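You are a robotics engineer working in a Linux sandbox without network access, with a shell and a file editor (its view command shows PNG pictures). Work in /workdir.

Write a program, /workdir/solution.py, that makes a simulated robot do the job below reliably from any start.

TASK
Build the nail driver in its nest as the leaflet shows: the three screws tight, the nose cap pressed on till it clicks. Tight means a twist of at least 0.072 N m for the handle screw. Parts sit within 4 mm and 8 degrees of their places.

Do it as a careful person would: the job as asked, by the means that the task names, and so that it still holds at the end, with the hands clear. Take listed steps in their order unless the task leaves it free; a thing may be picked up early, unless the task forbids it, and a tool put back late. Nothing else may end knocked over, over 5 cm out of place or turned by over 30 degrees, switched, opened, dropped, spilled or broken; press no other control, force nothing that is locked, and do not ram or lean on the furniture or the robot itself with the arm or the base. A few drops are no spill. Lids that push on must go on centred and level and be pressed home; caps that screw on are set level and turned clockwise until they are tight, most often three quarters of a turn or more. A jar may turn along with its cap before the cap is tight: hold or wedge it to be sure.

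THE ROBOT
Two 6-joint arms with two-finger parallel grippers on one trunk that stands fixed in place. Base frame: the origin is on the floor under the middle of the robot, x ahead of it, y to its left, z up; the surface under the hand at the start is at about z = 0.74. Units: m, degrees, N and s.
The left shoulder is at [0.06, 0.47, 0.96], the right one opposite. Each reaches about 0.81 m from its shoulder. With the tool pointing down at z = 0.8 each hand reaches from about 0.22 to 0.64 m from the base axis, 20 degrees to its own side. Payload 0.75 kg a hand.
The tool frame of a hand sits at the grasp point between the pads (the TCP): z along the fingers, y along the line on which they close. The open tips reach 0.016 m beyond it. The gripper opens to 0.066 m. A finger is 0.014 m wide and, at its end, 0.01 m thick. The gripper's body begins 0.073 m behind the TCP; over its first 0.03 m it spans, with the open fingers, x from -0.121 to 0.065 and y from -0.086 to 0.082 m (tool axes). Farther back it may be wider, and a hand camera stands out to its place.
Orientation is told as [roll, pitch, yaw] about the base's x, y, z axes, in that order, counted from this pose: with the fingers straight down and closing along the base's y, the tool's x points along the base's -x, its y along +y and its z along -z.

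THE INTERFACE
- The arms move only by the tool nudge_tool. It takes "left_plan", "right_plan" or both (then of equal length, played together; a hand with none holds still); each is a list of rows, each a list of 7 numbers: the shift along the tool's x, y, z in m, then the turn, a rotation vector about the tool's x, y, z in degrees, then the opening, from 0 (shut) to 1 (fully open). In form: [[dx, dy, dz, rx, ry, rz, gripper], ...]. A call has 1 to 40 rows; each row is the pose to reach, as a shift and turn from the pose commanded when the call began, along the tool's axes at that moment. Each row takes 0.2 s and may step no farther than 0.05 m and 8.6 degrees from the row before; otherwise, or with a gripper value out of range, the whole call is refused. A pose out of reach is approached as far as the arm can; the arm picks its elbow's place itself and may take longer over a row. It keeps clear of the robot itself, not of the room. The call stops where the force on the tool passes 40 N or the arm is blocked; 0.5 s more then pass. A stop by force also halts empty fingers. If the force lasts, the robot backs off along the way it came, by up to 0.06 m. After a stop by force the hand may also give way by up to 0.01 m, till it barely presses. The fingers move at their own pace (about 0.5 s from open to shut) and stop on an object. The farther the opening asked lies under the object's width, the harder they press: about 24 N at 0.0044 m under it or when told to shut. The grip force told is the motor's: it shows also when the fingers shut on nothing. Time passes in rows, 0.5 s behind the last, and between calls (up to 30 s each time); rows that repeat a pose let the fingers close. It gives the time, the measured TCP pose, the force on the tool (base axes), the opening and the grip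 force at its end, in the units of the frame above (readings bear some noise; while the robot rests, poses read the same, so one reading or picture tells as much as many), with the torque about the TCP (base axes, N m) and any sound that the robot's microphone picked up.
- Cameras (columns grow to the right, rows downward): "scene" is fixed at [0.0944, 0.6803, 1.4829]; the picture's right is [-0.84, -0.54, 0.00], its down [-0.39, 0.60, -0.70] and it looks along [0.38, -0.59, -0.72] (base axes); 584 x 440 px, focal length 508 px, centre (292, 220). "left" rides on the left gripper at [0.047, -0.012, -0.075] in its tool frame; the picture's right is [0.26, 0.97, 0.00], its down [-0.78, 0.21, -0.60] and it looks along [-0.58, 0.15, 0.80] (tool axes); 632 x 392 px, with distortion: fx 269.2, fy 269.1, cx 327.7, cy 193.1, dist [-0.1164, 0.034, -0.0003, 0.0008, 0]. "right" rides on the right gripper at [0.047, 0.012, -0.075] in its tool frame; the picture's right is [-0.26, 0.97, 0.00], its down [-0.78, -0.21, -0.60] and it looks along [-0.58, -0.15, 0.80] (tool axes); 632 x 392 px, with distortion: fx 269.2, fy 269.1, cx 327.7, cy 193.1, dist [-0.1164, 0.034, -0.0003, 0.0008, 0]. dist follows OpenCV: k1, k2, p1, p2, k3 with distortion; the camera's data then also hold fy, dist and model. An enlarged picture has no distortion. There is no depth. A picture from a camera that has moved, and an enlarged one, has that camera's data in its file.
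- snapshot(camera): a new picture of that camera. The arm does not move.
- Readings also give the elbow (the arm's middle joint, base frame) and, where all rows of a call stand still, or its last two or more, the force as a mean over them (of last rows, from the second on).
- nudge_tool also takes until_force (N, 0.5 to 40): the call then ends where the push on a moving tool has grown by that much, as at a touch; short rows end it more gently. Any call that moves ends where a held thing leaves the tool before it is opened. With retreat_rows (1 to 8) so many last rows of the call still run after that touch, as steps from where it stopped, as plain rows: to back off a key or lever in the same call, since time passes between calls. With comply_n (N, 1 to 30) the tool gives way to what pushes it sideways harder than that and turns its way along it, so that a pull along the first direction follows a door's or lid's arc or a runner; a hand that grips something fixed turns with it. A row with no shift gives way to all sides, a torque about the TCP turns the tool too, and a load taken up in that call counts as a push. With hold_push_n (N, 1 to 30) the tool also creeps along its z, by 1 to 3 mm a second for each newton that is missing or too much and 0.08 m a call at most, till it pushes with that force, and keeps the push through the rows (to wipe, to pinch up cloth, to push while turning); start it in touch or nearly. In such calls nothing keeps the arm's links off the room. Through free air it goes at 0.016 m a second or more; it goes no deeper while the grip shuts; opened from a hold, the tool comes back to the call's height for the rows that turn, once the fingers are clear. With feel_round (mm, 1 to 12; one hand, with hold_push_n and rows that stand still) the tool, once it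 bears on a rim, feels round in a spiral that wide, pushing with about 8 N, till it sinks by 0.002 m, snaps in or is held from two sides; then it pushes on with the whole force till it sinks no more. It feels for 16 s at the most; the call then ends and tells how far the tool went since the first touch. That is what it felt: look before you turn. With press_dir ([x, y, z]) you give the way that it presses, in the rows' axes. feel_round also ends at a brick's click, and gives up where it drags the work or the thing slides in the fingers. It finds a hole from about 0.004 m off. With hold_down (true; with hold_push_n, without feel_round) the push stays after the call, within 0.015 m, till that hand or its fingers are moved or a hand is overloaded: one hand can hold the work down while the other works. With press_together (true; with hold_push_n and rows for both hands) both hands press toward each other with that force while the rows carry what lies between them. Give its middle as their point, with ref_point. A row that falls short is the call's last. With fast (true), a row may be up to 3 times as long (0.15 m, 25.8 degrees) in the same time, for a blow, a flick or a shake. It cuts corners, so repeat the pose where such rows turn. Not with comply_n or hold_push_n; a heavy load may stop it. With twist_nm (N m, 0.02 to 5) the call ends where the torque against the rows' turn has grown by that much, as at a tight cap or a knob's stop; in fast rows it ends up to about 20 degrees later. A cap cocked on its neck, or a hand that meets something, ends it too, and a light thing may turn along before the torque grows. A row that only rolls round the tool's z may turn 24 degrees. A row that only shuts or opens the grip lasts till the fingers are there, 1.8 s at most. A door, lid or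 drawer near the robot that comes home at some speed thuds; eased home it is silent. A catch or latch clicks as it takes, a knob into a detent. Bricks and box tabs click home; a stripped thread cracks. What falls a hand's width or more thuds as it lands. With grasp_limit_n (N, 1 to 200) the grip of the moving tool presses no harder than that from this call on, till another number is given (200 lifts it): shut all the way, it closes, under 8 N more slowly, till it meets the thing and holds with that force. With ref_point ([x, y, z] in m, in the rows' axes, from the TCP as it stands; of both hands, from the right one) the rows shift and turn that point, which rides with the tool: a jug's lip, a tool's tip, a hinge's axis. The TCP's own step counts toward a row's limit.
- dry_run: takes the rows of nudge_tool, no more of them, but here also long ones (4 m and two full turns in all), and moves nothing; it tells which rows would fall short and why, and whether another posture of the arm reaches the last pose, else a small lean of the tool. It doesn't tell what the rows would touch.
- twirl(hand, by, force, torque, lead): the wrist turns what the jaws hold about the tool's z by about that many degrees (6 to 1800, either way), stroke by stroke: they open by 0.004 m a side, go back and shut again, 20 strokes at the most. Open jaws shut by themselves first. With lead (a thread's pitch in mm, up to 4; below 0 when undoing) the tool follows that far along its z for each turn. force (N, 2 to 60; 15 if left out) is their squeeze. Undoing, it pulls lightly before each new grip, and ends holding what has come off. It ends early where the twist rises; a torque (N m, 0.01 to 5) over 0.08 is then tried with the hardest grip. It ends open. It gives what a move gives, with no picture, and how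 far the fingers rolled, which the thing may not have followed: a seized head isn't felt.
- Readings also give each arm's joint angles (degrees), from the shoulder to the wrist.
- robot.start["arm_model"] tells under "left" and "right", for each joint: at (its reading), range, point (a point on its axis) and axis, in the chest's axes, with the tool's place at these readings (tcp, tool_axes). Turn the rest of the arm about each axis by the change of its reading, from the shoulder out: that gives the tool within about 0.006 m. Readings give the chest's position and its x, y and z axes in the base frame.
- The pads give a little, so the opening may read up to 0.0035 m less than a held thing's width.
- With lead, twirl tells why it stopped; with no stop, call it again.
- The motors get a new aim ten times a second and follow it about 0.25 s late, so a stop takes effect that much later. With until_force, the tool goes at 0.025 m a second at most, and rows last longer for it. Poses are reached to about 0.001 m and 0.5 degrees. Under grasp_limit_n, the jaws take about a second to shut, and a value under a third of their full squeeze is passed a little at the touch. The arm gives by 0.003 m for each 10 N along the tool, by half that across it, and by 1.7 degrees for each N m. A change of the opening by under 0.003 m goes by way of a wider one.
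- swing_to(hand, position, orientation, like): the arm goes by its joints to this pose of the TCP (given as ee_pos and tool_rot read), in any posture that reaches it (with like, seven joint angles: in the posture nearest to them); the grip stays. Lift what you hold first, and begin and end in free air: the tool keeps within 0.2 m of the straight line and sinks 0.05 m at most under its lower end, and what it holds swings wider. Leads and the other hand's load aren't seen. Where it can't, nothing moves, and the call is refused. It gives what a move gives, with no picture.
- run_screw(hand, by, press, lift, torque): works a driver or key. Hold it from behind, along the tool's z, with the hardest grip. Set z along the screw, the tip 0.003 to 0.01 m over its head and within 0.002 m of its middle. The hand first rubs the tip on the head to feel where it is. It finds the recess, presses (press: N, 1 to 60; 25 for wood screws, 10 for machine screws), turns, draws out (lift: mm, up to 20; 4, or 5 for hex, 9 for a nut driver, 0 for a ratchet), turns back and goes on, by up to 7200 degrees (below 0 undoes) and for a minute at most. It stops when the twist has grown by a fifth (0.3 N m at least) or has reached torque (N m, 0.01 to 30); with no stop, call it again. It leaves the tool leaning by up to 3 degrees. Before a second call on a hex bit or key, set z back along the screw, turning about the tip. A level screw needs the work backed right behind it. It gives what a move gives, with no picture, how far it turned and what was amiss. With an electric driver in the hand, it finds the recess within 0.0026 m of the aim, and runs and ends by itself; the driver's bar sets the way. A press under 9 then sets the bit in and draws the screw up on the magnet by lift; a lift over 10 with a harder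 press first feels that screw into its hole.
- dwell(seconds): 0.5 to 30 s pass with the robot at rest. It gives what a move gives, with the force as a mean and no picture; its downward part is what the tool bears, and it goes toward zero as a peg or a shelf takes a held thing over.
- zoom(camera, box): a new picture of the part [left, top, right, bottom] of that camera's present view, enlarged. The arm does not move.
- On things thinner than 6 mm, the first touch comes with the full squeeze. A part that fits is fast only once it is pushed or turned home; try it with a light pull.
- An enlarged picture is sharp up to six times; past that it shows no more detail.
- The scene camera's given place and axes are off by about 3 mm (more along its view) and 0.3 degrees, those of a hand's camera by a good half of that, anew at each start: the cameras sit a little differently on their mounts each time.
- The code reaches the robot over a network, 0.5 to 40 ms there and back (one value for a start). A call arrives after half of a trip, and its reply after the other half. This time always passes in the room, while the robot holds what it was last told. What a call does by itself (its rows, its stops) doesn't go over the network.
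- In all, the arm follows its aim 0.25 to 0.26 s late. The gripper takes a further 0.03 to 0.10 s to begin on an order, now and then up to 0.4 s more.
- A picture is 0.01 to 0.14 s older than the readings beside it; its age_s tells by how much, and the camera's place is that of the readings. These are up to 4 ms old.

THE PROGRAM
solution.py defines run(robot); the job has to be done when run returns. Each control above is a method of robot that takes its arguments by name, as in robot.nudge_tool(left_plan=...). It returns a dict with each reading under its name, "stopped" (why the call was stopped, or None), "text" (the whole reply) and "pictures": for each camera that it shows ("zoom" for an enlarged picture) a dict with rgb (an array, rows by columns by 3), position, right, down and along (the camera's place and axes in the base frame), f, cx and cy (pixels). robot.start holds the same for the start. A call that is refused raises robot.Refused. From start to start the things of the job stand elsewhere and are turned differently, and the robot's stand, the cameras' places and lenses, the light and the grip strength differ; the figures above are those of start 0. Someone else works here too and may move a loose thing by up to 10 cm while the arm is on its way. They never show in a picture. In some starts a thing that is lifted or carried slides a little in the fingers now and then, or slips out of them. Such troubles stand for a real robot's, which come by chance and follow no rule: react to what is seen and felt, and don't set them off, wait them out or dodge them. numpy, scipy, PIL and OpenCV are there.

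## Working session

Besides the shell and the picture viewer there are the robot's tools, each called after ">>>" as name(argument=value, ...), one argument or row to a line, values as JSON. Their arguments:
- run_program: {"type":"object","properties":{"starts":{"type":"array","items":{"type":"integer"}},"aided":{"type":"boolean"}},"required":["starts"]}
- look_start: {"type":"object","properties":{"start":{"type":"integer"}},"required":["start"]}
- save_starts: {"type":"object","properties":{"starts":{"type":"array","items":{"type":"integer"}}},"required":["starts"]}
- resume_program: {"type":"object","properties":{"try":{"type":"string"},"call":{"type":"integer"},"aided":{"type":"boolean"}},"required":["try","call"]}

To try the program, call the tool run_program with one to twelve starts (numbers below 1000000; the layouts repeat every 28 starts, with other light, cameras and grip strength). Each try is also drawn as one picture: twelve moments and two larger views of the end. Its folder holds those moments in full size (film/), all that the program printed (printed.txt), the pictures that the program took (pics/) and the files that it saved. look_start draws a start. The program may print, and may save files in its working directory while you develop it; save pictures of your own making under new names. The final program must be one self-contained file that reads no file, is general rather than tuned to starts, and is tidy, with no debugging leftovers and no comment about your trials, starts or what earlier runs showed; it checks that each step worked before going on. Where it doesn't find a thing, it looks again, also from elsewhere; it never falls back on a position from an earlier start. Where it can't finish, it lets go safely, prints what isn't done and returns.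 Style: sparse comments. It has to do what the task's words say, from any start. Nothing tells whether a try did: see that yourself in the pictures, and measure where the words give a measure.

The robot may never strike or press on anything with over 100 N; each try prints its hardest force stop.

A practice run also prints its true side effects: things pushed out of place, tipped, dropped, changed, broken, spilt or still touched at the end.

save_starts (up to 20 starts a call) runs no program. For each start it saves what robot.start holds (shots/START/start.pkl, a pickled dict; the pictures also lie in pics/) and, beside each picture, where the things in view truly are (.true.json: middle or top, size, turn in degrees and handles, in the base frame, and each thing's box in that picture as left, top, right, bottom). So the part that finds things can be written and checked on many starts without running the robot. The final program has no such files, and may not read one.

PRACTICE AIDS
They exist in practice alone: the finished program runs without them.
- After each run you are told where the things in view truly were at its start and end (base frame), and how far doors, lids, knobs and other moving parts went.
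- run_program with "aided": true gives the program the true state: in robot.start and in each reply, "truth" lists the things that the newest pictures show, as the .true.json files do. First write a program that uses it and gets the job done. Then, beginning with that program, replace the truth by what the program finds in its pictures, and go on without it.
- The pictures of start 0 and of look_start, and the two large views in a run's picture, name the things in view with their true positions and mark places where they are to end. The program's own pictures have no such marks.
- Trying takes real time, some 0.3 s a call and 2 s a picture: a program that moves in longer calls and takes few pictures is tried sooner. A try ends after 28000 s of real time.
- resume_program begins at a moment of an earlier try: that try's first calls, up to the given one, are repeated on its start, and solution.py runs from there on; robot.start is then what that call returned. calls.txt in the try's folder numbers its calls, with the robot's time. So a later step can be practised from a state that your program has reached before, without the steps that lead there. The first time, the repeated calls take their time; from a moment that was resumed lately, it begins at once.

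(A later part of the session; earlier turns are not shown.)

```bash
cd /workdir; cat src/m_job.py src/k_driver.py; cat tools/main_dev.py tools/harness.py
```

```text
# ---------------------------------------------------------------- the job

class Builder(Driving):
    """Follows the leaflet."""

    def footprint(self):
        """Points on the table plan that the work will cover."""
        half, tube = self.parts[:2]
        points = [apply(half.home, half.points), apply(tube.home, tube.points), apply(shift(35) @ self.cap.home, self.cap.points)]
        return cKDTree(apply(self.nest.pose, np.vstack(points))[:, :2])

    def stopover(self, part, goal):
        """A free and level place for a part on its way to a goal, and the move that takes it there."""
        terrain, work, options = self.terrain(part), self.footprint(), []
        for _ in range(3000):
            xy = self.nest.middle[:2] + self.random.normal(size=2) * (0.11, 0.16)
            ground = terrain.at(terrain.exact, xy)
            if ground > TABLE + MM and part.name != 'screw':
                continue
            attitude = frame(part.pose[:3, :3]) if part.name == 'screw' and self.random.random() < 0.5 else np.eye(4)
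            pose = placed(part.shape, xy, TABLE + PLATE * (ground > TABLE + MM), turn(Z, self.random.uniform(0, 360)) @ attitude)
            points = apply(pose, part.points)
            room = (points[::4, None] + circle((0, 0, 0), 0.014, n=8)).reshape(-1, 3)
            if (np.ptp(terrain.at(terrain.exact, room)) < MM and terrain.at(terrain.wide, room).max() < TABLE + PLATE + MM
                    and self.on_table(room - 0.02 * X).all() and work.query(points[:, :2])[0].min() > 0.038):
                legs = (part.spares, part.pose, [pose]), (part.grasps, pose, [goal])
                far = 2 * norm(xy - part.middle[:2]) + 2 * norm(xy - goal[:2, 3])
                options.append((far + sum(ranked(self.arms, part, *leg)[0][0] for leg in legs), pose))
            if len(options) > (100 if part.name == 'screw' else 250):
                break
        start, found = part.pose, (None, None)
        for cost, pose in sorted(options, key=lambda o: o[0])[:25]:
            move = np.isfinite(cost) and plan(self.arms, part, part.spares, [pose], terrain)
            if move:
                part.pose = pose
                onward = plan(self.arms, part, part.grasps, [goal], terrain, part.drop)
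                part.pose = start
                log('stopover', '%.1f' % cost, '%.1f' % move.cost, onward and '%.1f' % onward.cost)
                if onward:
                    return pose, move
                found = found if found[1] else (pose, move)
        return found

    def put_aside(self, part, goal):
        """Moves a part to a place from which it is easier to take to a goal; tells whether there is one."""
        pose, move = self.stopover(part, goal)
        log('ASIDE', part.name, '0', move and (move.arm.name, apply(inv(self.nest.pose) @ pose, part.shape.middle) / MM))
        if move:
            self.pick(part, move)
            self.set_down(part, move, pose)
            log('TRUTH', tr(part))
            self.find(part, part.middle[None])
        return bool(move)

    def persist(self, part, step, tries=8):
        """Repeats a step with a part until it says that it has worked."""
        lost = False
        for _ in range(tries):
            try:
                if self.held(part):
                    self.free_hands()
                elif lost and (part.pose is not None or part.trail is not None):
                    self.relocate(part)
                lost = False
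                if part.pose is None:
                    self.find(part, self.nest.middle[None])
                if step():
                    return
            except (Lost, Blocked) as error:
                log('LOST', part.name, type(error).__name__, error if isinstance(error, Blocked) else '', tr(part))
                lost = True
        raise Failed('the %s would not go into its place' % part.name)

    def relocate(self, part):
        """Finds a part again, which may also lie in its place or on it."""
        trail, part.fitted = part.trail if part.pose is None else part.middle[None], False
        if part is not self.driver and all(p.fitted for p in self.parts[:min(self.parts.index(part), 8)]):
            home = self.base(part).pose @ part.home
            if norm((trail - apply(home, part.shape.middle))[:, :2], axis=1).min() < 0.035:
                part.pose = home if part.pose is None else part.pose
                if self.confirm(part, self.active) is not None:
                    return
        self.find(part, trail)

    def clear_away(self, screw):
        if self.footprint().query(apply(screw.pose, screw.points)[:, :2])[0].min() > 0.024:
            return True
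        if not self.put_aside(screw, self.nest.pose @ screw.home):
            raise Failed('a screw is in the way and out of reach')
        return False

    def assign_holes(self):
        screws = [s for s in self.screws if not s.fitted]
        homes = min(itertools.permutations(s.home for s in screws), key=lambda homes: sum(
            min(ranked(self.arms, s, s.grasps, s.pose, [self.nest.pose @ home])[0][0], 10)
            for s, home in zip(screws, homes) if s.pose is not None))
        for screw, home in zip(screws, homes):
            screw.home = home

    def snap(self, arm, way):
        """Pushes the held cap harder and harder along the tube, until it clicks."""
        cap, tool = self.cap, arm.pose
        for force in (4, 8, 12, 15, 18, 21, 24, 27):
            try:
                reply = arm.push(raised(tool, (arm.pose - tool)[:3, 3] @ way / MM - 4, way), -force * way, 0.6)
            finally:
                cap.tight = arm.clicked
            log('snap %d' % force, reply['stopped'], said(reply), self.offset(cap, arm.pose @ arm.hold))
            if cap.tight or reply['stopped'] or self.offset(cap, arm.pose @ arm.hold)[0] < -9:
                break

    def verify(self, part, views):
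        """Tells whether a part is in its place (None if it is not seen), and notes where it is."""
        if part.name == 'screw':
            heights = [h for h in (self.rise(view, part) for view in views) if h is not None]
            part.pose = raised(self.halves[0].pose @ part.home, np.mean(heights)) if heights else part.pose
            return bool(heights) or None
        seen = self.check(views, part)
        if seen is None:
            return None
        half = self.halves[0]
        if self.astray(part, seen):
            part.pose = seen
            return False
        part.pose = rested(part.shape, self.nest.pose, seen) if part is half else half.pose @ shift(self.offset(part, seen)[0]) @ part.home
        return True

    def confirm(self, part, arm, there=None):
        """Looks at a part from elsewhere, unless it is known already to be there, in its place."""
        views = []
        for choice in (100, 6, 6):
            if there or (there is not None and len(views) > 1):
                break
            if self.shoot(arm, part.middle, 0.2, choice):
                views.append(self.glance(arm, part))
                there = self.verify(part, views[-2:])
        log('TRUTH', part.name, there, self.offset(part, part.pose), off(part))
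        part.fitted = bool(there) or (part is self.cap and part.tight)
        return there

    def fit(self, part):
        """Takes a part to its place in the work; tells whether it is there."""
        goal, anchors = self.base(part).pose @ part.home, self.anchors(part)
        way = goal[:3, 0] if part is self.cap else Z
        if part is self.spring:
            goal = goal @ shift(self.offset(self.ram, self.ram.pose)[0] / 2)
        goals, terrain = [goal @ shift(part.route[-1][0])], self.terrain(part)
        move = plan(self.arms, part, part.grasps, goals, terrain, part.drop)
        if move is None and self.put_aside(part, goals[0]):
            return False
        move = move or plan(self.arms, part, part.grasps, goals, terrain, 2 * part.drop)
        log('PLAN', part.name, move and (move.arm.name, round(float(move.cost), 2), move.pick.gap, round(float(move.places[0].lift), 1), move.pick.tool[2, :3], move.places[0].tool[2, :3]))
        if move is None:
            raise Failed('the %s is out of reach' % part.name)
        arm, place = move.arm, move.places[0]
        self.pick(part, move)
        lift = place.lift
        if part.axis is X and lift:
            lift = np.clip(self.terrain().finger_lift(goal @ place.spin @ inv(arm.hold), arm.width + 5) + 2, lift, lift + 3)
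        route = [raised(goal @ shift(x) @ place.spin, max(z, lift)) for x, z in part.route]
        tools = [T @ inv(arm.hold) for T in (raised(route[0], 8 if way is Z else 25), route[-1], raised(route[0], 35))]
        self.travel(arm, tools[0])
        with self.watching(arm, apply(route[0], part.lead) + np.outer((2, 8), Z * MM), tools, way * (way is not Z)):
            self.insert(arm, route, anchors, way)
            log('arrived', True, '%.1f' % lift)
            if part is self.cap:
                self.snap(arm, way)
            self.release(arm, goal @ shift(0 if part.tight else part.route[-1][0]))
            there = self.verify(part, [self.glance(a, part) for a in (self.watcher, arm) if a])
        if self.confirm(part, arm, there) is None and not part.fitted:
            self.find(part, part.middle[None])
        return part.fitted

    def regrasp(self, part, grasps, goal):
        """Takes hold of a part that lies in the work, so as to slide it to a goal; gives the arm."""
        move = plan(self.arms, part, grasps, [goal], self.terrain(part), 1.5)
        log('SLIDE', part.name, move and (move.arm.name, round(float(move.cost), 2), move.pick.gap, move.pick.lift, move.places[0].lift))
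        if move is None:
            raise Failed('the %s is out of reach' % part.name)
        self.pick(part, move, 0)
        return move.arm

    def set_ram(self, x, within):
        """Fits the ram and slides it until it is x mm ahead of its place; tells whether it is there."""
        ram, along = self.ram, self.halves[0].pose[:3, 0]
        if not (ram.fitted or self.fit(ram)):
            return False
        pose, at = ram.pose, self.offset(ram, ram.pose)[0]
        if abs(x - at) > within:
            distance = np.clip(x - at, -10.5, 10.5)
            spot = np.mean(POCKETS[2]) - ram.home[0, 3] / MM - at - distance / 2
            arm = self.regrasp(ram, pinches((spot, 0, 0), Y, 17.5, -1.5, leans=range(-30, 31, 5)), pose @ shift(distance))
            tool = raised(raised(arm.pose, distance, along), -2.5)
            for _ in range(3):
                arm.feel(tool, 0.003)
                log('drag', arm.miss(tool) @ self.nest.pose[:3, :3])
                if abs(arm.miss(tool) @ along) < 1.2:
                    break
            self.release(arm, pose @ shift(distance - arm.miss(tool) @ along))
            self.confirm(ram, arm, self.verify(ram, [self.glance(arm, ram)]))
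        return ram.fitted and abs(x - self.offset(ram, ram.pose)[0]) <= within

    def set_cap(self):
        """Fits the cap and presses it on; tells whether it has clicked."""
        cap, half = self.cap, self.halves[0]
        if (cap.fitted or self.fit(cap)) and not cap.tight:
            arm = self.regrasp(cap, cap.grasps, half.pose @ cap.home)
            self.snap(arm, half.pose[:3, 0])
            self.release(arm, half.pose @ cap.home)
            self.confirm(cap, arm)
        return cap.tight

    def build(self):
        self.first_look()
        log('FOUND', [t.name for t in self.things if t.pose is None])
        checkpoint(self, 'looked')
        self.assign_holes()
        for screw in self.screws:
            self.persist(screw, lambda: self.clear_away(screw))
        for part in self.parts[:8]:
            checkpoint(self, part.name.replace(' ', '_'))
            if DEV.get('short') and part in self.parts[2:7]:
                part.fitted = True
                continue
            self.persist(part, lambda: self.set_ram(6.5, 2.4) if part is self.ram else part.fitted or self.fit(part))
            if part is self.spring:
                self.persist(self.ram, lambda: self.set_ram(-1, 1.9))
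        self.close_up()
        if DEV.get('inner'): return
        for k, screw in enumerate(self.screws):
            if k and DEV.get('short'):
                screw.tight = True
                continue
            checkpoint(self, 'screw%d' % k)
            self.assign_holes()
            self.persist(screw, lambda: screw.fitted or self.fit(screw))
        checkpoint(self, 'driver')
        self.persist(self.driver, self.drive)
        checkpoint(self, 'cap')
        self.persist(self.cap, self.set_cap)

    def close_up(self):
        """From here on the two halves are one thing, and hide what is inside."""
        half = self.halves[0]
        half.shape, half.relief = CLOSED, (None, [])
        for part in self.parts[2:6] + self.halves[1:]:
            part.pose = None

    def free_hands(self):
        for arm in self.arms:
            if arm.held is self.driver:
                self.put_back(arm)
            elif arm.held:
                self.lay_down(arm)

    def leave(self):
        """Puts down what is still held, and takes the hands away."""
        self.free_hands()
        if self.active:
            self.park(self.active)

    def lay_down(self, arm):
        """Lowers the held part, as it is, onto the nearest free place."""
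        part, terrain, pose = arm.held, self.terrain(), arm.pose @ arm.hold
        for step in sorted(self.random.normal(size=(600, 2)) * 0.12, key=norm):
            spot = placed(part.shape, pose[:2, 3] + step, TABLE, frame(pose[:3, :3]))
            points, tool = apply(spot, part.points), spot @ inv(arm.hold)
            if (terrain.at(terrain.wide, points).max() < TABLE + MM and self.on_table(points - 0.02 * X).all()
                    and arm.reaches(tool, 3) and terrain.body_lift(arm, tool) < 0):
                self.travel(arm, raised(tool, 20))
                arm.feel(tool)
                return self.release(arm, placed(part.shape, pose[:2, 3] + step, TABLE, flat(0, 0, 0, heading(pose))))

    def undone(self):
        steps = ['the %s is not in its place' % p.name for p in self.parts[:-1] if not p.fitted]
        steps += ['a screw is not tight' for screw in self.screws if not screw.tight]
        steps += ['the cap has not clicked'] * (not self.cap.tight)
        return steps + ['the screwdriver is not in its block'] * (self.driver.pose is None)

# ---------------------------------------------------------------- the screwdriver

class Driving(Handler):
    """Works the electric screwdriver, which runs while its bit is pressed down."""

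    def peck(self, arm, recess, lead):
        """Sets the bit down toward a recess, aiming `lead` mm beside it; gives how many mm it ends from it."""
        tool = recess @ inv(arm.hold)
        arm.feel(shift(*lead, -2.5) @ tool, 0.003)
        log('peck', arm.miss(tool), lead, bit())
        return arm.miss(tool)

    def run_down(self, arm, seat, height, anchors):
        """Runs the screw down and lets the bit ratchet on it; tells whether the bit is still in the recess."""
        tool, aside = arm.pose, np.zeros(2)
        for force in [7] * int(1 + max(height, 0) / 1.4) + [9, 10, 11]:
            reply = arm.push(frame(tool[:3, :3], np.r_[tool[:2, 3] + aside, arm.pose[2, 3] - 1.5 * MM]), -force * Z, 1.0)
            miss = (apply(tool, TIP * MM) - apply(arm.pose, TIP * MM))[:2]
            aside += 0.4 * miss * max(1 - MM / (norm(miss) + 1e-9), 0)
            log('press', force, miss / MM, arm.miss(tool), bit(), said(reply), reply[arm.name + '_moment'])
            if norm(miss) > 9 * MM or reply['stopped']:
                return False
        tip = (inv(seat) @ self.locate(arm, anchors) @ arm.pose @ arm.hold)[:3, 3] / MM
        log('tip', tip, *DEV['held'])
        return norm(tip[:2]) < 3.5

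    def tighten(self, arm, screw, spin):
        half = self.halves[0]
        seat, anchors = half.pose @ screw.home @ spin, [self.nest, half]
        tools = [raised(seat, h) @ inv(arm.hold) for h in (22, 2, 50)]
        self.travel(arm, tools[0])
        with self.watching(arm, seat[:3, 3] + np.outer((11, 20, 92, 122), Z * MM), tools):
            height, lead, drives = RESTING, np.zeros(2), 0
            for attempt in range(14):
                slack = min(0.15 * attempt, 1)
                recess = shift(*self.random.normal(size=2) * slack) @ raised(seat, height + RECESS)
                back = self.align(arm, raised(recess, 6.5), anchors, inv(self.locate(arm, anchors)), 1.1)
                log('aim', self.watcher and self.watcher.name, apply(inv(back) @ arm.pose @ arm.hold, np.zeros(3)) / MM - seat[:3, 3] / MM, bit())
                miss = self.peck(arm, back @ recess, lead)
                lead = np.clip(lead + 0.6 * miss[:2], -2.5, 2.5)
                engaged = norm(miss[:2]) < 2.2 + slack and -2 - slack < miss[2] < 2.8 + slack
                driven = engaged and self.run_down(arm, seat, height, anchors)
                arm.go(raised(arm.pose, 12))
                if engaged or attempt > 2:
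                    seen = self.rise(self.glance(self.watcher or arm, screw), screw)
                    height = (0 if driven else height) if seen is None else np.clip(seen, 0, RESTING + attempt / 2)
                    screw.pose, drives = raised(half.pose @ screw.home, height), drives + driven
                    if driven and (height < 1.5 or drives > 1 + bool(self.watcher)):
                        screw.tight = True
                        return
        raise Failed('a screw would not tighten')

    def put_back(self, arm):
        """Feels for the hole in the block with the bit, and lowers the screwdriver into it."""
        home = self.rack.pose
        self.travel(arm, raised(home, 75) @ inv(arm.hold))
        for attempt in range(30):
            if attempt % 8 == 0:
                self.locate(arm, doubt=0.5)
            aside = rot(Z * 2.4 * attempt) @ X * 1.3 * np.sqrt(attempt) * MM
            tool = frame(p=aside) @ home @ inv(arm.hold)
            arm.go(raised(tool, 68), 1.2)
            arm.feel(raised(tool, 54))
            log('put back', arm.miss(raised(tool, 60)), *DEV['held'], bit())
            if arm.miss(raised(tool, 60))[2] > 2.5:
                arm.feel(raised(arm.pose, (home[2, 3] - (arm.pose @ arm.hold)[2, 3]) / MM), 0.006)
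                log('put back', arm.miss(tool), bit())
                return self.release(arm, home, 9)
        raise Failed('the screwdriver would not go back into its block')

    def drive(self):
        driver, half = self.driver, self.halves[0]
        screws = [screw for screw in self.screws if not screw.tight]
        move = plan(self.arms, driver, driver.grasps, [raised(half.pose @ s.home, 9) for s in screws], self.terrain(driver), 1)
        if move is None:
            raise Failed('the screwdriver is out of reach')
        self.rack.pose = self.pick(driver, move, 85)
        for screw, place in zip(screws, move.places):
            self.tighten(move.arm, screw, place.spin)
        self.put_back(move.arm)
        return True
def run(robot):
    cv2.setNumThreads(1)
    B=begin(robot,Builder)
    import re
    k=int(re.search(r'start(\d+)',os.getcwd())[1])
    DEV['short']=k in SHORT
    DEV['inner']=k in INNER
    try: B.build()
    except Abort: log('ABORT');return
    except Exception: log(traceback.format_exc())
    try: B.leave()
    except Exception: log(traceback.format_exc())
    log('UNDONE',B.undone());print('UNDONE',B.undone()[:2]);checkpoint(B,'end')
    try: final()
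    except Exception: log(traceback.format_exc())
SHORT=()
INNER=()

# ---- development harness
import pickle, os, time, traceback
np.set_printoptions(precision=2,suppress=True,linewidth=200)
U6=np.r_[[MM]*3,[DEG]*3]
class Abort(Exception): pass
class Counted:
    def __init__(s,r): s.r,s.n,s.start,s.truth,s.t=r,0,r.start,[],0;s.Refused=r.Refused;s.wait={};s.stops=0;s.start={**pickle.load(open('/workdir/shots/0/start.pkl','rb')),**r.start}
    def __getattr__(s,name):
        f=getattr(s.r,name)
        def g(**k):
            t=time.time();out=f(**k);s.n+=1;s.wait[name]=s.wait.get(name,0)+time.time()-t;s.stops+='force' in str(out.get('stopped'));s.t=out.get('time',s.t);s.last=out
            if out.get('truth') and out.get('pictures'): s.truth=out['truth']
            if s.stops==DEV.get('most',8) or s.n==1250: s.stops+=1;raise Abort()
            return out
        return g
DEV=dict(robot=None,view=None,im=None,k=0,t0=time.time(),out=None)
def log(*a):
    if DEV['out'] is None: DEV['out']=open('log.txt','w')
    print('%d %.0fs'%(DEV['robot'].n if DEV['robot'] else 0,time.time()-DEV['t0']),*a,file=DEV['out'],flush=True)
def show(view,thing,pose,share):
    if not hasattr(view,'dev'):
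        view.dev=D={};D['k']=0;DEV['i']=DEV.get('i',0)+1;D['name']='v%04d_%03d'%(DEV['robot'].n,DEV['i'])
        D['im']=np.clip(view.rgb*float(min(2.2,110/np.median(view.rgb[...,0]))),0,255).astype(np.uint8)
        D['rec']=dict(rgb=cv2.imencode('.png',view.rgb,[cv2.IMWRITE_PNG_COMPRESSION,1])[1],f=view.f,centre=view.centre,pose=view.pose,fits=[],
            blockers=[(next((t.name for t in DEV['B'].things if t.shape is s),99. if s is PALM else float(abs(s.solids[0].corners[:,1]).min()*2000-.2)),view.pose@inv(b)) for s,b,_,_ in view.blockers])
    D=view.dev;im=D['im'];col=[(0,255,0),(0,255,255),(255,255,0),(255,0,255)][D['k']%4];D['k']+=1
    for p in view.edges(thing.shape,inv(view.pose)@pose,4)[1]: im[int(round(p[1])),int(round(p[0]))]=col
    cv2.putText(im,'%s %.2f'%(thing.name,share),(3,14+14*D['k']),0,.45,col,1)
    cv2.imwrite(D['name']+'.jpg',im[...,::-1],[cv2.IMWRITE_JPEG_QUALITY,92]);D['rec']['fits'].append((thing.name,pose,share));pickle.dump(D['rec'],open(D['name']+'.pkl','wb'))
def checkpoint(B,name):
    st=dict(things=[{k:v for k,v in t.__dict__.items() if k in('pose','fitted','cradled','state','home','tight')} for t in B.things],
      arms=[{k:(B.things.index(v) if k=='held' and v else v) for k,v in a.__dict__.items() if k!='robot'} for a in B.arms],
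      B={k:v for k,v in B.__dict__.items() if k in('floor','edge','random','memo')},active=B.active and B.active.name,n=B.robot.n)
    pickle.dump(st,open('state_%s.pkl'%name,'wb'));log('CHECKPOINT',name,'cpu %.0f'%time.process_time(),{k:int(v) for k,v in B.robot.wait.items()})
def restore(B,f):
    st=pickle.load(open(f,'rb'))
    for t,d in zip(B.things,st['things']): t.__dict__.update(d)
    for a,d in zip(B.arms,st['arms']):
        a.__dict__.update(d)
        if d['held'] is not None: a.held=B.things[d['held']]
    B.__dict__.update(st['B']);B.active=st['active'] and getattr(B,st['active']);B.robot.n=st['n']
    if B.parts[7].fitted: B.close_up()
def begin(robot,cls):
    DEV['robot']=robot=Counted(robot);DEV['t0']=time.time();DEV['B']=B=cls(robot);return B
def tr(part):
    name={'pegged half':'pegged','drilled half':'drilled','ram':'brass','button':'release','screw':'handle screw','driver':'electric','tube':'nail tube'}.get(part.name,part.name)
    return [(t['centre'],t.get('tilt'),t.get('yaw')) for t in DEV['robot'].truth if name in t['name'] and 'centre' in t]
TN={'pegged half':'pegged','drilled half':'drilled','ram':'brass','button':'release','screw':'handle screw','driver':'electric','tube':'nail tube'}
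def halfframe():
    B=DEV['B']
    for t in DEV['robot'].truth:
        if 'pegged' in t['name'] and B.parts[0].fitted: DEV['H']=flat(*t['centre'],t['yaw']*DEG)@shift(-74.85,42.4,-11)
    return DEV.get('H',B.nest.pose)
def off(part):
    H=halfframe();L=[t for t in DEV['robot'].truth if TN.get(part.name,part.name) in t['name'] and 'tilt' in t]
    if not L: return 'T-'
    want=apply(part.home,part.shape.middle if part.name!='pegged half' else np.array([74.85,-42.4,11])*MM)
    t=min(L,key=lambda t:norm(apply(inv(H),t['centre'])-want))
    return 'T%s t%s y%s'%(((apply(inv(H),t['centre'])-want)/MM).round(0).astype(int).tolist(),t['tilt'],t['yaw'])
def bit():
    B=DEV['B']
    if not B.robot.start.get('truth') and not DEV['robot'].truth: return ''
    DEV['robot'].zoom(camera='right',box=[0,0,632,392]);T=DEV['robot'].truth
    sh=[t for t in T if 'shaft' in t['name']];S=[t for t in T if t['name']=='handle screw']
    if not sh: return 'B-'
    sh=sh[0];p=np.array(sh['pivot'])
    if not S: return 'B%s'%(p/MM)
    s=min(S,key=lambda t:norm(t['centre']-p))
    return 'B%s z%.0f sz%.0f ax%s turn %.0f yaw %.0f'%(((p-s['centre'])[:2]/MM).round(0),p[2]/MM-780,s['centre'][2]/MM-769.5,sh['axis'][:2],sh['now'],s['yaw'])
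def said(r): return [l for l in r['text'].split('\n') if not l.startswith(('left','right','chest','time'))],r['right_ft_force']
def final():
    B=DEV['B']
    for p in B.parts[:12]:
        log('FINAL',p.name,off(p))
```

```bash
cd /workdir; cat src/e_parts.py src/f_bench.py
```

```text
# ---------------------------------------------------------------- the things
# The nest's frame: x from the handle's rear to its nose, z up from the plate, the grip toward -y.

HALF = 17
HOLES = [(9.3, -6), (132.1, -28), (25.3, -93.8)]
PEGS = [(9.3, 10), (117, -28)]
PINS = [(-5.4, 0), (30, 25.4), (120, 25.4), (155.4, 14.5), (155.4, -14.5), (85, -25.4), (3.6, -86), (46.4, -86)]
BOLTS = [(85, -105.5), (186.4, -105.5), (186.4, -51.5)]
POCKETS = [(41.1, 61.8), (66, 74.7), (79, 105.7), (109.8, 132.1), (136.3, 143)]
NEST = Shape([block((-17, 202.7), (-121.9, 36.1), (-1.2, -0.9), GREY), block((186.5, 199), (-15.5, 15.5), (0, 13))]
             + [lathe([(0, 4.8), (7, 4.8), (11.3, 2.9)], DARK, Z, (x, y, 0)) for x, y in PINS]
             + [lathe([(0, 7), (4, 7)], None, Z, (x, y, 0)) for x, y in BOLTS], surfaces=1)
BOARD = Shape([block((-120, 120), (-56, 56), (0, 8), ANY)]
              + [block((x - 5, x + 5), (14, 41), (8, 18)) for x in (-100, -24)]
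              + [block((x - a, x + a), (y - b, y + b), (8, 10.4)) for x, y, a, b in (
                  (-83, -32, 22, 10), (-4, -32, 18, 10), (51, -32, 7, 11), (96, -32, 6, 8), (87, 27.5, 17, 11))], surfaces=1)
SOCKETS = [(-48, 0), (-8, 0), (32, 0)]
STAND = Shape([block((-74.7, 74.7), (-24, 24), (0, 21), ANY)], [Rim(circle((*at, 21.5), 3), look=DARK) for at in SOCKETS])
RACK = Shape([block((-38, 38), (-34.5, 126.5), (-6, 60), ANY),
              lathe([(86, 12), (169, 15), (175, 14), (183, 10)], GOLD, Z, (0, 90, 0))])
LEAFLET = Shape([Solid([(x, y, z) for x, z in ((-1, 0), (154, 280), (200, 0)) for y in (-210, 210)])],
                [Rim([(45, 210, 85), (0, 210, 5), (0, -210, 5), (45, -210, 85)], (-.87, 0, .5), GREY, False)])


def shell(height, bevels):
    return [slab(xs, ys, (0, height), radii, bevels, RED) for xs, ys, radii in (
        ((0, 149.7), (-19.9, 19.9), (5.5, 4.5, 4.5, 5.5)), ((9, 41), (-104.7, 0), (7.3, 7.3, 0, 0)),
        ((109.7, 140.7), (-36.8, 0), (6.2, 6.2, 0, 0)))]


def pegged_half():
    sides = [[(18.2, 0), (18.2, 11.2), (32.9, 11.2), (32.9, 9.2), (41.1, 9.2)]]
    sides += [[(a, 9.2), (a, 16.8), (b, 16.8), (b, 9.2)] for a, b in POCKETS]
    lines = [np.array(line)[::-s] * (1, s) for line in sides for s in (1, -1)]
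    slot = np.array([(41, 10.4), (37.9, 10.4), (37.9, 16.8), (29.1, 16.8), (29.1, 4.8), (12, 4.8)])
    lines.append(np.vstack([slot, slot[::-1] * (1, -1)]) + (0, -39.9))
    lines.append([(12.2, -83.6), (37.9, -83.6), (37.9, -59.9), (12.2, -59.9), (12.2, -83.6)])
    rims = [Rim(level(line, HALF), look=DARK, closed=False) for line in lines]
    rims += [Rim(circle((*at, HALF), 2.7), look=DARK) for at in HOLES]
    pegs = [lathe([(HALF, 2.4), (HALF + 5, 2)], None, Z, (*at, 0)) for at in PEGS]
    return Shape(shell(HALF, (3, 0)) + pegs, rims)


CLOSED = Shape(shell(2 * HALF, (3, 3)), [Rim(circle((*at, 2 * HALF), 3.1), look=DARK) for at in HOLES])
HEAD = Shape([lathe([(0, 4.4), (2.6, 4.4), (4, 3.5)], METAL, Z)], [Rim(circle((0, 0, 4), 2.9))])
RESTING, RECESS = 4.6, 2.0


def rod(look, *steps):
    """A turned part from (start, end, radius) steps."""
    return Shape([lathe([(a, r - 0.7), (a + 0.7, r), (b - 0.7, r), (b, r - 0.7)], look) for a, b, r in steps])


# A grasp's skew is how the part turns as the fingers shut on it.
STRAIGHT = np.eye(4)
Grasp = namedtuple('Grasp', 'pose width cost skew', defaults=[STRAIGHT])


def pinches(at, across, width, depth, cost=0.0, leans=range(-45, 46, 5)):
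    """Grasps round a point, with the fingers' lowest corner `depth` mm below it."""
    grasps = []
    for y, lean in itertools.product((across, -across), leans):
        R = rot(y * lean * DEG) @ np.c_[np.cross(Z, y), y, -Z]
        slope = -R[2, 0]
        along = np.clip(7 * slope, -3.5, 3.5)
        p = at - R @ (TIP + along * X) - Z * (depth - slope * (5 * np.sign(slope) - along))
        grasps.append(Grasp(frame(R, p * MM), width, cost))
    return grasps


class Thing:
    """Something on the table; its pose is None while unknown."""

    def __init__(self, name, shape):
        self.name, self.shape, self.pose = name, shape, None
        self.relief = None, []

    @property
    def middle(self):
        return apply(self.pose, self.shape.middle)


class Part(Thing):
    """A loose part. It belongs at `home`, gets there by `route` (mm along the nest and up) and may fall `drop` mm.

    It looks alike when turned about `axis`, if it has one.
    """

    def __init__(self, name, shape, home, grasps, route, drop=1.0, axis=None, weight=0.0, cradle=None):
        super().__init__(name, shape)
        self.home, self.grasps, self.route, self.drop = shift(*home), grasps, route, drop
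        self.axis, self.weight, self.cradle, self.spares = axis, weight, cradle, list(grasps)
        self.spins = self.plays = np.array([np.eye(4)] if axis is None else [turn(axis, a) for a in range(0, 360, 5)])
        self.points, self.lead = shape.cloud(6), shape.middle
        self.fitted, self.cradled, self.sought, self.trail = False, cradle is not None, False, None
        self.look = next((s.look for s in shape.solids if s.look), DARK)
        self.rests, self.room, self.sway, self.tight = [(np.eye(4), range(0, 360, 12))], (-3.5, 3.5), 4, False
        self.slack = 3.7 if axis is None else 4.2


def make_parts():
    def half(name, shape, z):
        grasps = pinches((58, 0, HALF), Y, 40, 10) + pinches((70, 0, HALF), Y, 40, 10, 0.1)
        grasps += pinches((98, 0, HALF), Y, 40, 10, 0.6) + pinches((25, -66, HALF), X, 32, 10, 1.5)
        grasps += pinches((125, -8.5, HALF), Y, 57, 10, 3) + pinches((25, -98, HALF), X, 32, 10, 3)
        part = Part(name, shape, (0, 0, z), grasps, [(0, 16), (0, 0)], weight=0.7)
        for a in (-24, -12, 12, 24):
            skew = shift(64) @ turn(Z, a) @ shift(-64)
            part.spares += [g._replace(skew=skew) for g in pinches((64, 0, HALF), Y, 40, 10, 1 + abs(a) / 24)]
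        return part

    def round_part(name, shape, home, width, holds, route, drop, cradle, weight=0.0):
        grasps = sum((pinches((x, 0, 0), Y, width, depth, cost) for x, depth, cost in holds), [])
        return Part(name, shape, (*home, HALF), grasps, route, drop, X, weight, shift(*cradle))

    drilled = Shape(shell(HALF, (0, 3)), [Rim(circle((*at, HALF), 3.1), look=DARK) for at in HOLES])
    buffer = Shape([lathe([(-7, 9.8), (-5.8, 11), (5.8, 11), (7, 9.8)], METAL)])
    tee = [(11.1, 9.6), (-5.7, 9.6), (-5.7, 15.5), (-11.8, 15.5)]
    button = Shape([slab((-12, -5.5), (-15.7, 15.7), (-7, 7), [0.8] * 4, (0.5, 0.5), BLACK),
                    slab((-8, 11.3), (-9.8, 9.8), (-7, 7), [0.8] * 4, (0.5, 0.5), BLACK)],
                   [Rim([(x, s * y, s * 7) for x, y in tee + [(x, -y) for x, y in tee[::-1]]], s * Z, BLACK) for s in (1, -1)])
    screw = Shape([lathe([(-24.9, 1.7), (-24.1, 2.3), (0, 2.3)], CHROME, Z), Solid(HEAD.corners / MM, CHROME)], HEAD.rims)
    cap = Shape([lathe([(-17, 10.7), (-16.7, 11), (15.7, 11), (17, 9.7)], CHROME)],
                [Rim(circle((x, 0, 0), r, X), s * X, CHROME) for x, r, s in ((-17, 8.5, -1), (-8.2, 11, -1), (-9.2, 11, 1), (17, 4.5, 1))])
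    cross = np.vstack([apply(turn(Z, a), [(5.1, -1.2, 220), (5.1, 1.2, 220), (1.2, 1.2, 220)]) for a in (0, 90, 180, 270)])
    pads = [Rim([(s * 20.7, s * y, z) for y, z in ((-12.9, 126), (12.9, 126), (12.9, 190), (-12.9, 190))], s * X, PAD)
            for s in (1, -1)]
    driver = Shape([slab((-20.7, 20.7), (-20.7, 20.7), (112.3, 220), [6.4] * 4, (5.6, 5.6), GREEN),
                    block((-3.6, 3.6), (-30.5, -10), (98.5, 105.5), RED), block((-3.6, 3.6), (10, 21), (98.5, 105.5)),
                    lathe([(86, 7), (94, 14.2), (112.3, 14.2)], DARK, Z), lathe([(0, 1), (7, 3), (86, 3.4)], None, Z)],
                   [Rim(cross, look=LIGHT), *pads])
    screw_grasps = pinches((0, 0, 1), Y, 9, 4, 0, range(-45, 1, 5))
    lying = [Grasp(turn(Y, -90) @ g.pose, 9, 1.0) for g in pinches((0, 0, 0), Y, 9, 3, 0, range(-20, 41, 5))]
    screw_grasps += [g for g in lying if g.pose[2, 0] < 0 and g.pose[2, 2] < -0.49]
    parts = [
        half('pegged half', pegged_half(), 0),
        round_part('tube', rod(METAL, (-67.5, 24, 8.5), (-55.7, -50.1, 12.9), (0, 67.5, 6.8)), (192.5, 0), 17,
               [(-18, 5, 0), (-12, 5, 0.1), (0, 5, 0.5), (14, 5, 1)], [(0, 14), (0, 0)], 2, (-37.5, 27.5, 22), 1.3),
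        round_part('buffer', buffer, (25.5, 0), 22, [(0, 2, 0)], [(2, 13), (2, 7), (-1, 7), (-0.5, 2)], 6.5, (51, -32, 19)),
        round_part('ram', rod(GOLD, (-26.5, 17.4, 8.75), (0, 26.5, 3.8)), (97, 0), 17.5,
               [(-6, 3, 0), (-11, 3, 0.6), (-1, 3, 0.6)], [(-3.5, 12), (-3.5, 0)], 6, (-78, -32, 17), 0.9),
        round_part('ram spring', Coil(36.4, 7.8, 1, 7), (51.3, 0), 18,
               [(-2, 3, 0), (-8, 3, 0.5), (4, 3, 0.5)], [(0, 21), (0, 0)], 6, (-4, -32, 17)),
        round_part('button spring', Coil(16, 3.95, 0.55, 6), (20.8, -39.9), 9, [(0, 1, 0)], [(2, 10), (2, 3.5)], 5, (96, -32, 12.5)),
        Part('button', button, (42.8, -39.9, HALF),
             pinches((5, 0, 7), Y, 20, 6) + pinches((3, 0, 7), Y, 20, 5, 0.2) + pinches((-9, 0, 7), Y, 32, 5, 0.6),
             [(7, 15), (7, 9), (-0.7, 9), (-0.7, 0)], 2),
        half('drilled half', drilled, HALF),
        *[Part('screw', screw, (*at, 2 * HALF), screw_grasps, [(0, 28), (0, 21.5), (0, 11)], 12, Z) for at in HOLES],
        round_part('cap', cap, (254, 0), 22, [(4, 4, 0), (0, 4, 0.3)], [(31, 0), (16, 0)], 0, (87, 27.5, 19)),
        Part('driver', driver, (0, 0, 0), pinches((0, 0, 142), Y, 41, 4, 0, (60, 65, 70)), [(0, 0)], weight=2.5),
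    ]
    cap = parts[-2]
    cap.lead, cap.slack, cap.sway, cap.room, cap.look = -17 * MM * X, 3, 1.2, (-3, 19), METAL
    for part in parts[2], parts[4], parts[5]:
        part.plays = np.concatenate([part.spins, turn(Z, 180) @ part.spins])
    for part, length in (parts[2], 14), (parts[3], 53), (cap, 34):
        part.spares += pinches((0, 0, 0), X, length, 3, 1, [0])
    cap.spares += pinches((0, 0, 0), Y, 22, 2, 0.8)
    parts[2].rests += [(turn(Y, 90), [0])]
    cap.rests += [(turn(Y, a), [0]) for a in (90, -90)]
    parts[7].route = [(0, 16), (0, 7), (0, 0)]
    parts[3].room, parts[4].room, parts[5].room = (-9, 13), (-4, 13), (-3.5, 7)
    parts[6].spares += pinches((-0.3, 0, 7), X, 23.3, 8, 0.3)
    parts[-1].plays, parts[-1].lead = parts[-3].spins, np.zeros(3)
    for part in parts:
        if part.name == 'screw':
            part.lead, part.slack, part.spares = -25 * MM * Z, 3, screw_grasps + lying
            part.rests = [(np.eye(4), [0]), (turn(Y, 85.5), range(0, 360, 20))]
    return parts

# ---------------------------------------------------------------- the bench

MAP_CORNER, MAP_SIZE = np.array([0.0, -0.8]), np.array([1000, 1600])
WIDENINGS, CEILING = (1, 3, 21), 1.3
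SIGHT = unit(np.array([-0.4, 0, 0.92]))
Shot = namedtuple('Shot', 'arm angles width picture')


def raised(T, mm, way=Z):
    return frame(p=way * mm * MM) @ T


def unsure(view, pose, move, tilt):
    """The covariance of a pose, as it seems from a camera whose own is known to so many mm and degrees."""
    return carried(inv(view.pose) @ pose, spread(move, tilt))


def loose(shape, pose, move, spin):
    """The covariance of the pose of a thing that may have slid by so many mm and turned by so many degrees."""
    return carried(frame(p=-apply(pose, shape.middle)) @ pose, spread([move, move, 0.2], [0.2, 0.2, spin]))


def turned(shape, pose, angles):
    middle = apply(pose, shape.middle)
    return [flat(*middle, a * DEG) @ frame(p=-middle) @ pose for a in angles]


def rested(shape, pose, seen):
    """The pose, slid and turned about the upright to where the shape was seen."""
    a, b = apply(pose, shape.middle), apply(seen, shape.middle)
    return flat(b[0], b[1], a[2], heading(seen @ inv(pose))) @ frame(p=-a) @ pose


def relief(thing):
    """The thing's heights on a grid of 1 mm: the grid's window, and the heights in it at each widening."""
    if thing.relief[0] is not thing.pose:
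        corners = (apply(thing.pose, thing.shape.corners)[:, :2] - MAP_CORNER) / MM
        low = np.clip(np.int32(corners.min(axis=0)) - 11, 0, MAP_SIZE - 1)
        high = np.clip(np.int32(corners.max(axis=0)) + 13, 1, MAP_SIZE)
        window = slice(low[0], high[0]), slice(low[1], high[1])
        xy = np.moveaxis(np.mgrid[window], 0, -1) * MM + MAP_CORNER
        heights = np.max([s.top(thing.pose, xy) for s in thing.shape.solids], axis=0)
        thing.relief = thing.pose, (window, [cv2.dilate(np.float32(heights), np.ones((n, n))) for n in WIDENINGS])
    return thing.relief[1]


class Terrain:
    """How high things stand over the table, as they are and widened for safety."""

    def __init__(self, things, floor):
        self.floor = floor
        self.exact, self.near, self.wide = maps = np.full((3, *MAP_SIZE), TABLE, np.float32)
        maps[:, :160, 570:1030] = np.linspace(4, TABLE, 160)[:, None]
        for (rows, columns), heights in (relief(t) for t in things if t.pose is not None):
            maps[:, rows, columns] = np.maximum(maps[:, rows, columns], heights)

    @staticmethod
    def at(heights, P):
        cells = np.clip(np.int32((P[..., :2] - MAP_CORNER) / MM + 0.5), 0, MAP_SIZE - 1)
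        return heights[cells[..., 0], cells[..., 1]]

    def sunk(self, heights, T, points):
        """How many mm the points must rise to be clear."""
        P = apply(T, points)
        return (self.at(heights, P) - P[:, 2]).max() / MM

    def finger_lift(self, T, width, heights=None):
        points = FINGER_POINTS + np.sign(FINGER_POINTS[:, 1:2]) * Y * width / 2 * MM
        return self.sunk(self.near if heights is None else heights, T, points)

    def body_lift(self, arm, T, heights=None):
        heights = self.wide if heights is None else heights
        return max(self.sunk(heights, T, PALM_POINTS) + 3, self.sunk(heights, arm.forearm(T), FOREARM_POINTS) + 10)

    def flight_lift(self, arm, T, opening=None):
        """How far the hand, with what it holds, must rise to move about freely."""
        width = opening or (arm.width if arm.held else arm.opening)
        lifts = [self.body_lift(arm, T) + 8, self.finger_lift(T, width, self.wide) + 12,
                 (self.floor - apply(T, TIP * MM)[2]) / MM + 8]
        if arm.held:
            lifts += [self.sunk(self.wide, T @ arm.hold, arm.held.points) + 12,
                      (self.floor - apply(T @ arm.hold, arm.held.points)[:, 2].min()) / MM + 4]
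        return max(lifts)


class Bench:
    """Both arms and all that is known of the table."""

    def __init__(self, robot):
        self.robot = robot
        self.arms = self.left, self.right = Arm(robot, 'left'), Arm(robot, 'right')
        self.nest, self.board, self.stand = Thing('nest', NEST), Thing('board', BOARD), Thing('screw stand', STAND)
        self.rack, self.leaflet = Thing('screwdriver block', RACK), Thing('leaflet', LEAFLET)
        self.parts = make_parts()
        self.halves, self.screws = [self.parts[0], self.parts[7]], self.parts[8:11]
        self.ram, self.spring, self.cap, self.driver = self.parts[3:5] + self.parts[11:]
        self.things = [self.nest, self.board, self.stand, self.rack, self.leaflet, *self.parts]
        self.shots, self.sightings = [], []
        self.active, self.watcher, self.floor, self.edge = None, None, 1.01, 0.0
        self.random = np.random.default_rng(0)

    def part(self, name):
        return next(t for t in self.things if t.name == name)

    def terrain(self, *without):
        return Terrain([t for t in self.things if t not in without], self.floor)

    def on_table(self, xy):
        """Whether places lie on this station's part of the table."""
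        if self.nest.pose is None:
            return xy[..., 0] > self.edge
        return (xy[..., 0] > self.edge + 0.006) & (abs(xy[..., 1] - self.nest.middle[1] + 0.035) < 0.47)

    def other(self, arm):
        return self.left if arm is self.right else self.right

    def hop(self, arm, start, goal, terrain):
        """A path up, over and down between two poses, no higher than it must be; empty if there is none."""
        ups = np.maximum([terrain.flight_lift(arm, T) for T in (start, goal)], 0)
        for _ in range(8):
            a, b = raised(start, ups[0]), raised(goal, ups[1])
            if max(a[2, 3], b[2, 3]) > CEILING:
                break
            path = arm.sweep(b, a)
            poses = [arm.forward(q) for q in path]
            lifts = [terrain.flight_lift(arm, T) for T in poses]
            if max(lifts) < 2:
                rise = arm.straight(a, 0.025, start) + [arm.inverse(a)] if ups[0] > 2 else []
                return rise + path + (path[-1:] * 2 + arm.straight(goal, 0.02, b) if ups[1] > 2 else [])
            worst = poses[np.argmax(lifts)][2, 3] + max(lifts) * MM
            ups = np.maximum(ups, (worst - np.array([start[2, 3], goal[2, 3]])) / MM + 2)
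        return []

    def way(self, arm, goal):
        """A free path to a pose, if need be by way of another one high up."""
        terrain, start = self.terrain(), arm.pose
        path = self.hop(arm, start, goal, terrain)
        for _ in range(60):
            if path:
                return path
            place = np.array([0.38, -arm.side * 0.3, 1.1]) + self.random.normal(size=3) * (0.05, 0.1, 0.02)
            via = frame(rot(Z * self.random.uniform(-np.pi, np.pi)) @ DOWN, place)
            if arm.reaches(via, 5):
                legs = self.hop(arm, start, via, terrain), self.hop(arm, via, goal, terrain)
                path = all(legs) and legs[0] + legs[1]
        raise Blocked('no free way for the %s arm' % arm.name)

    def travel(self, arm, goal, opening=None):
        """Takes a hand to a pose; its opening changes only once the fingers are clear."""
        if self.active not in (None, arm):
            self.park(self.active)
        self.active = arm
        if opening is not None and opening != arm.opening:
            terrain = self.terrain()
            lift = terrain.finger_lift(arm.pose, arm.width, terrain.wide)
            if lift > 0:
                arm.go(raised(arm.pose, lift + 12))
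            arm.opening = opening
        for _ in range(4):
            arm.follow(self.way(arm, goal))
            if norm(arm.miss(goal)) < 25:
                return
            log('BLOCKED', arm.name, arm.miss(goal), '%.3f' % arm.stretch(goal))
            arm.go(raised(arm.pose, 20))
        raise Blocked('the %s arm is blocked' % arm.name)

    def park(self, arm):
        self.active = arm
        self.travel(arm, frame(DOWN, (0.3, -arm.side * 0.5, 1.1)))
        self.active = None

    def outlooks(self, arm, point, distance, count, lean):
        """Hand poses, drawn at random, from which the camera looks at a point."""
        leans = Rotation.from_rotvec(self.random.normal(size=(count, 3)) * (lean, lean, 0))
        turns = Rotation.from_rotvec(np.outer(self.random.uniform(-np.pi, np.pi, count), Z))
        poses = np.tile(np.eye(4), (count, 1, 1))
        poses[:, :3, :3] = R = (leans * turns).as_matrix() @ DOWN
        poses[:, :3, 3] = point - R @ (SIGHT * distance + arm.mount[:3, 3])
        return poses, R @ SIGHT, arm.strain(poses) - np.sum(R * arm.pose[:3, :3], axis=(1, 2)) / 4

    def vantage(self, arm, point, distance, choice=400):
        """A free pose from which the hand's camera looks down at a point; less choice gives more variety."""
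        terrain = self.terrain()
        for _ in range(12):
            poses, sights, cost = self.outlooks(arm, point, distance, choice, 0.35)
            for k in np.argsort(cost + 20 * sights[:, 2])[:np.isfinite(cost).sum()]:
                if arm.reaches(poses[k], 12) and terrain.flight_lift(arm, poses[k], SPAN) < 0:
                    return poses[k]
            distance *= 1.05
        return None

    def side_path(self, worker, points, tools, across):
        """A path for the free hand to where it sees the points from the side, with the worker at these poses."""
        arm, terrain, point = self.other(worker), self.terrain(), points.mean(axis=0)
        taken = cKDTree(np.vstack([worker.body(T) for T in tools]))
        own = unit(point - (tools[0] @ worker.mount)[:3, 3])
        blockers = [(shape, inv(tools[0])) for shape in (PALM, fingers(worker.width))]
        blockers += [(t.shape, inv(t.pose)) for t in self.things if t.pose is not None]
        draws = [(d, *self.outlooks(arm, point, d, 500, 0.55)) for d in (0.18, 0.21, 0.25, 0.3)]
        poses = np.vstack([draw[1] for draw in draws])
        cost = np.concatenate([strain / 3 + 4 * (sights @ own) ** 2 + ((sights[:, 2] + 0.5) / 0.2) ** 2 + 20 * d
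                               + 8 * (sights @ across) ** 2 for d, _, sights, strain in draws])

        def apart(T):
            return taken.query(arm.body(T), distance_upper_bound=0.04)[0].min() > 0.035

        def in_sight(T):
            eye = apply(T, arm.mount[:3, 3])
            return not (OPEN.hides(arm.mount[:3, 3], apply(inv(T), points), 6 * MM).any()
                        or any(shape.hides(apply(back, eye), apply(back, points), MM).any() for shape, back in blockers))

        for T in poses[np.argsort(cost)[:min(np.isfinite(cost).sum(), 400)]]:
            if arm.reaches(T, 10) and in_sight(T) and apart(T) and terrain.flight_lift(arm, T, SPAN) < 0:
                path = self.way(arm, T)
                if all(apart(arm.forward(q)) for q in path):
                    return path
        return None

    @contextmanager
    def watching(self, worker, points, tools, across=np.zeros(3)):
        """Has the free hand watch the points for a while."""
        arm, path = self.other(worker), self.side_path(worker, points, tools, across)
        home, arm.opening = arm.joints, SPAN
        if path:
            arm.follow(path)
            self.watcher = arm
        try:
            yield
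        finally:
            self.watcher = None
            for _ in range(3 if path else 0):
                if not arm.follow(path[np.argmin(norm(path - arm.joints, axis=1))::-1] + [home])['stopped']:
                    break

    def shot(self, arm, points=None, margin=20):
        """A picture from a hand, enlarged round the points (with a margin in mm) if any are given."""
        camera = arm.pose @ arm.mount
        box = np.array([130, 0, 530, 248])
        if points is not None:
            P = apply(inv(camera), points)
            depth = max(np.median(P[:, 2]), 0.06)
            uv = P[:, :2] / np.maximum(P[:, 2:], 0.02)
            r2 = np.minimum(np.sum(uv ** 2, axis=1, keepdims=True), 2)
            uv = np.clip(269 * uv * (1 - 0.116 * r2 + 0.034 * r2 ** 2) + (328, 193), 0, (632, 392))
            share = ((np.ptp(uv, axis=0) + 2 * margin * MM * 269 / depth) / (632, 392)).max()
            half = np.array([316, 196]) * np.clip(max(share, 0.05 / depth), 0.17, 0.9)
            middle = np.clip((uv.min(axis=0) + uv.max(axis=0)) / 2, half, (632, 392) - half)
            box = np.r_[middle - half, middle + half]
        return Shot(arm, arm.angles, arm.width, arm.picture(box))

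    def view(self, arm, points, margin):
        return self.recall(self.shot(arm, points, margin))

    def recall(self, shot):
        """The view that a shot gives, with all that is known by now."""
        arm = shot.arm
        hand = arm.forward(shot.angles + arm.offsets)
        blockers = [(fingers(shot.width), hand)] + [(t.shape, t.pose) for t in self.things if t.pose is not None]
        blockers += [(a.held.shape, a.pose @ a.hold) for a in self.arms if a.held]
        if arm is self.watcher:
            worker = self.other(arm)
            blockers += [(fingers(worker.width), worker.pose), (PALM, worker.pose)]
        return View(shot.picture, hand @ arm.mount, blockers)

    def find_fingers(self, arm, shots):
        """Corrects the camera's place on the hand by the open fingers, which alone stay sharp in the mean of the shots."""
        shots = [shot for shot in shots if shot.arm is arm]
        mean = np.uint8(np.mean([shot.picture['rgb'] for shot in shots], axis=0))
        view, shape = View({**shots[0].picture, 'rgb': mean}, arm.mount), fingers(np.median([shot.width for shot in shots]))
        cov = carried(inv(arm.mount), spread([2, 2, 4], 0.17))
        fits = [view.fit(shape, np.eye(4), cov, 6, view.search(shape, [shift(z=z)], 30)[1]) for z in range(-9, 10, 3)]
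        T, _, share = max(fits, key=lambda fit: fit[2])
        log('fingers', arm.name, np.array([f[2] for f in fits]), untwist(T)[:3] / MM)
        if share > 0.6:
            arm.mount = inv(T) @ arm.mount

    def sight_nest(self, shot):
        """Looks for the nest in a shot, and calibrates on it if it shows well."""
        view, pose = self.recall(shot), self.nest.pose
        known = sum(s[0] is shot.arm for s in self.sightings)
        cov = unsure(view, pose, 10, 3)
        seen = view.track(NEST, turned(NEST, pose, range(-12, 13, 6) if known < 3 else [0]), cov, 50 if known < 3 else 20)[0]
        seen, cov, share = view.fit(NEST, pose, cov, 4, seen)
        if share > 0.75:
            seen = inv(view.pose) @ seen
            weight = inv(np.linalg.cholesky(2 * cov + carried(seen, spread(0.6, 0.12))))
            self.sightings.append((shot.arm, shot.angles, seen, weight))
            self.calibrate()

    def calibrate(self):
        """Fits the joints' offsets and the nest's place to all sightings."""
        def place(x):
            return flat(*x[12:14], TABLE + PLATE, x[14])

        def misses(x):
            out = [x[:12] / np.tile([1.5, 1, 1, 3, 2, 4], 2) / DEG]
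            for arm, angles, seen, weight in self.sightings:
                offsets = x[:6] if arm is self.left else x[6:12]
                miss = weight @ untwist(inv(arm.forward(angles + offsets) @ arm.mount @ seen) @ place(x))
                out.append(miss / (1 + miss @ miss / 30) ** 0.25)
            return np.concatenate(out)

        start = np.r_[self.left.offsets, self.right.offsets, self.nest.pose[:2, 3], heading(self.nest.pose)]
        x = least_squares(misses, start, x_scale=0.01, ftol=1e-3).x
        self.left.offsets, self.right.offsets, self.nest.pose = x[:6], x[6:12], place(x)
```

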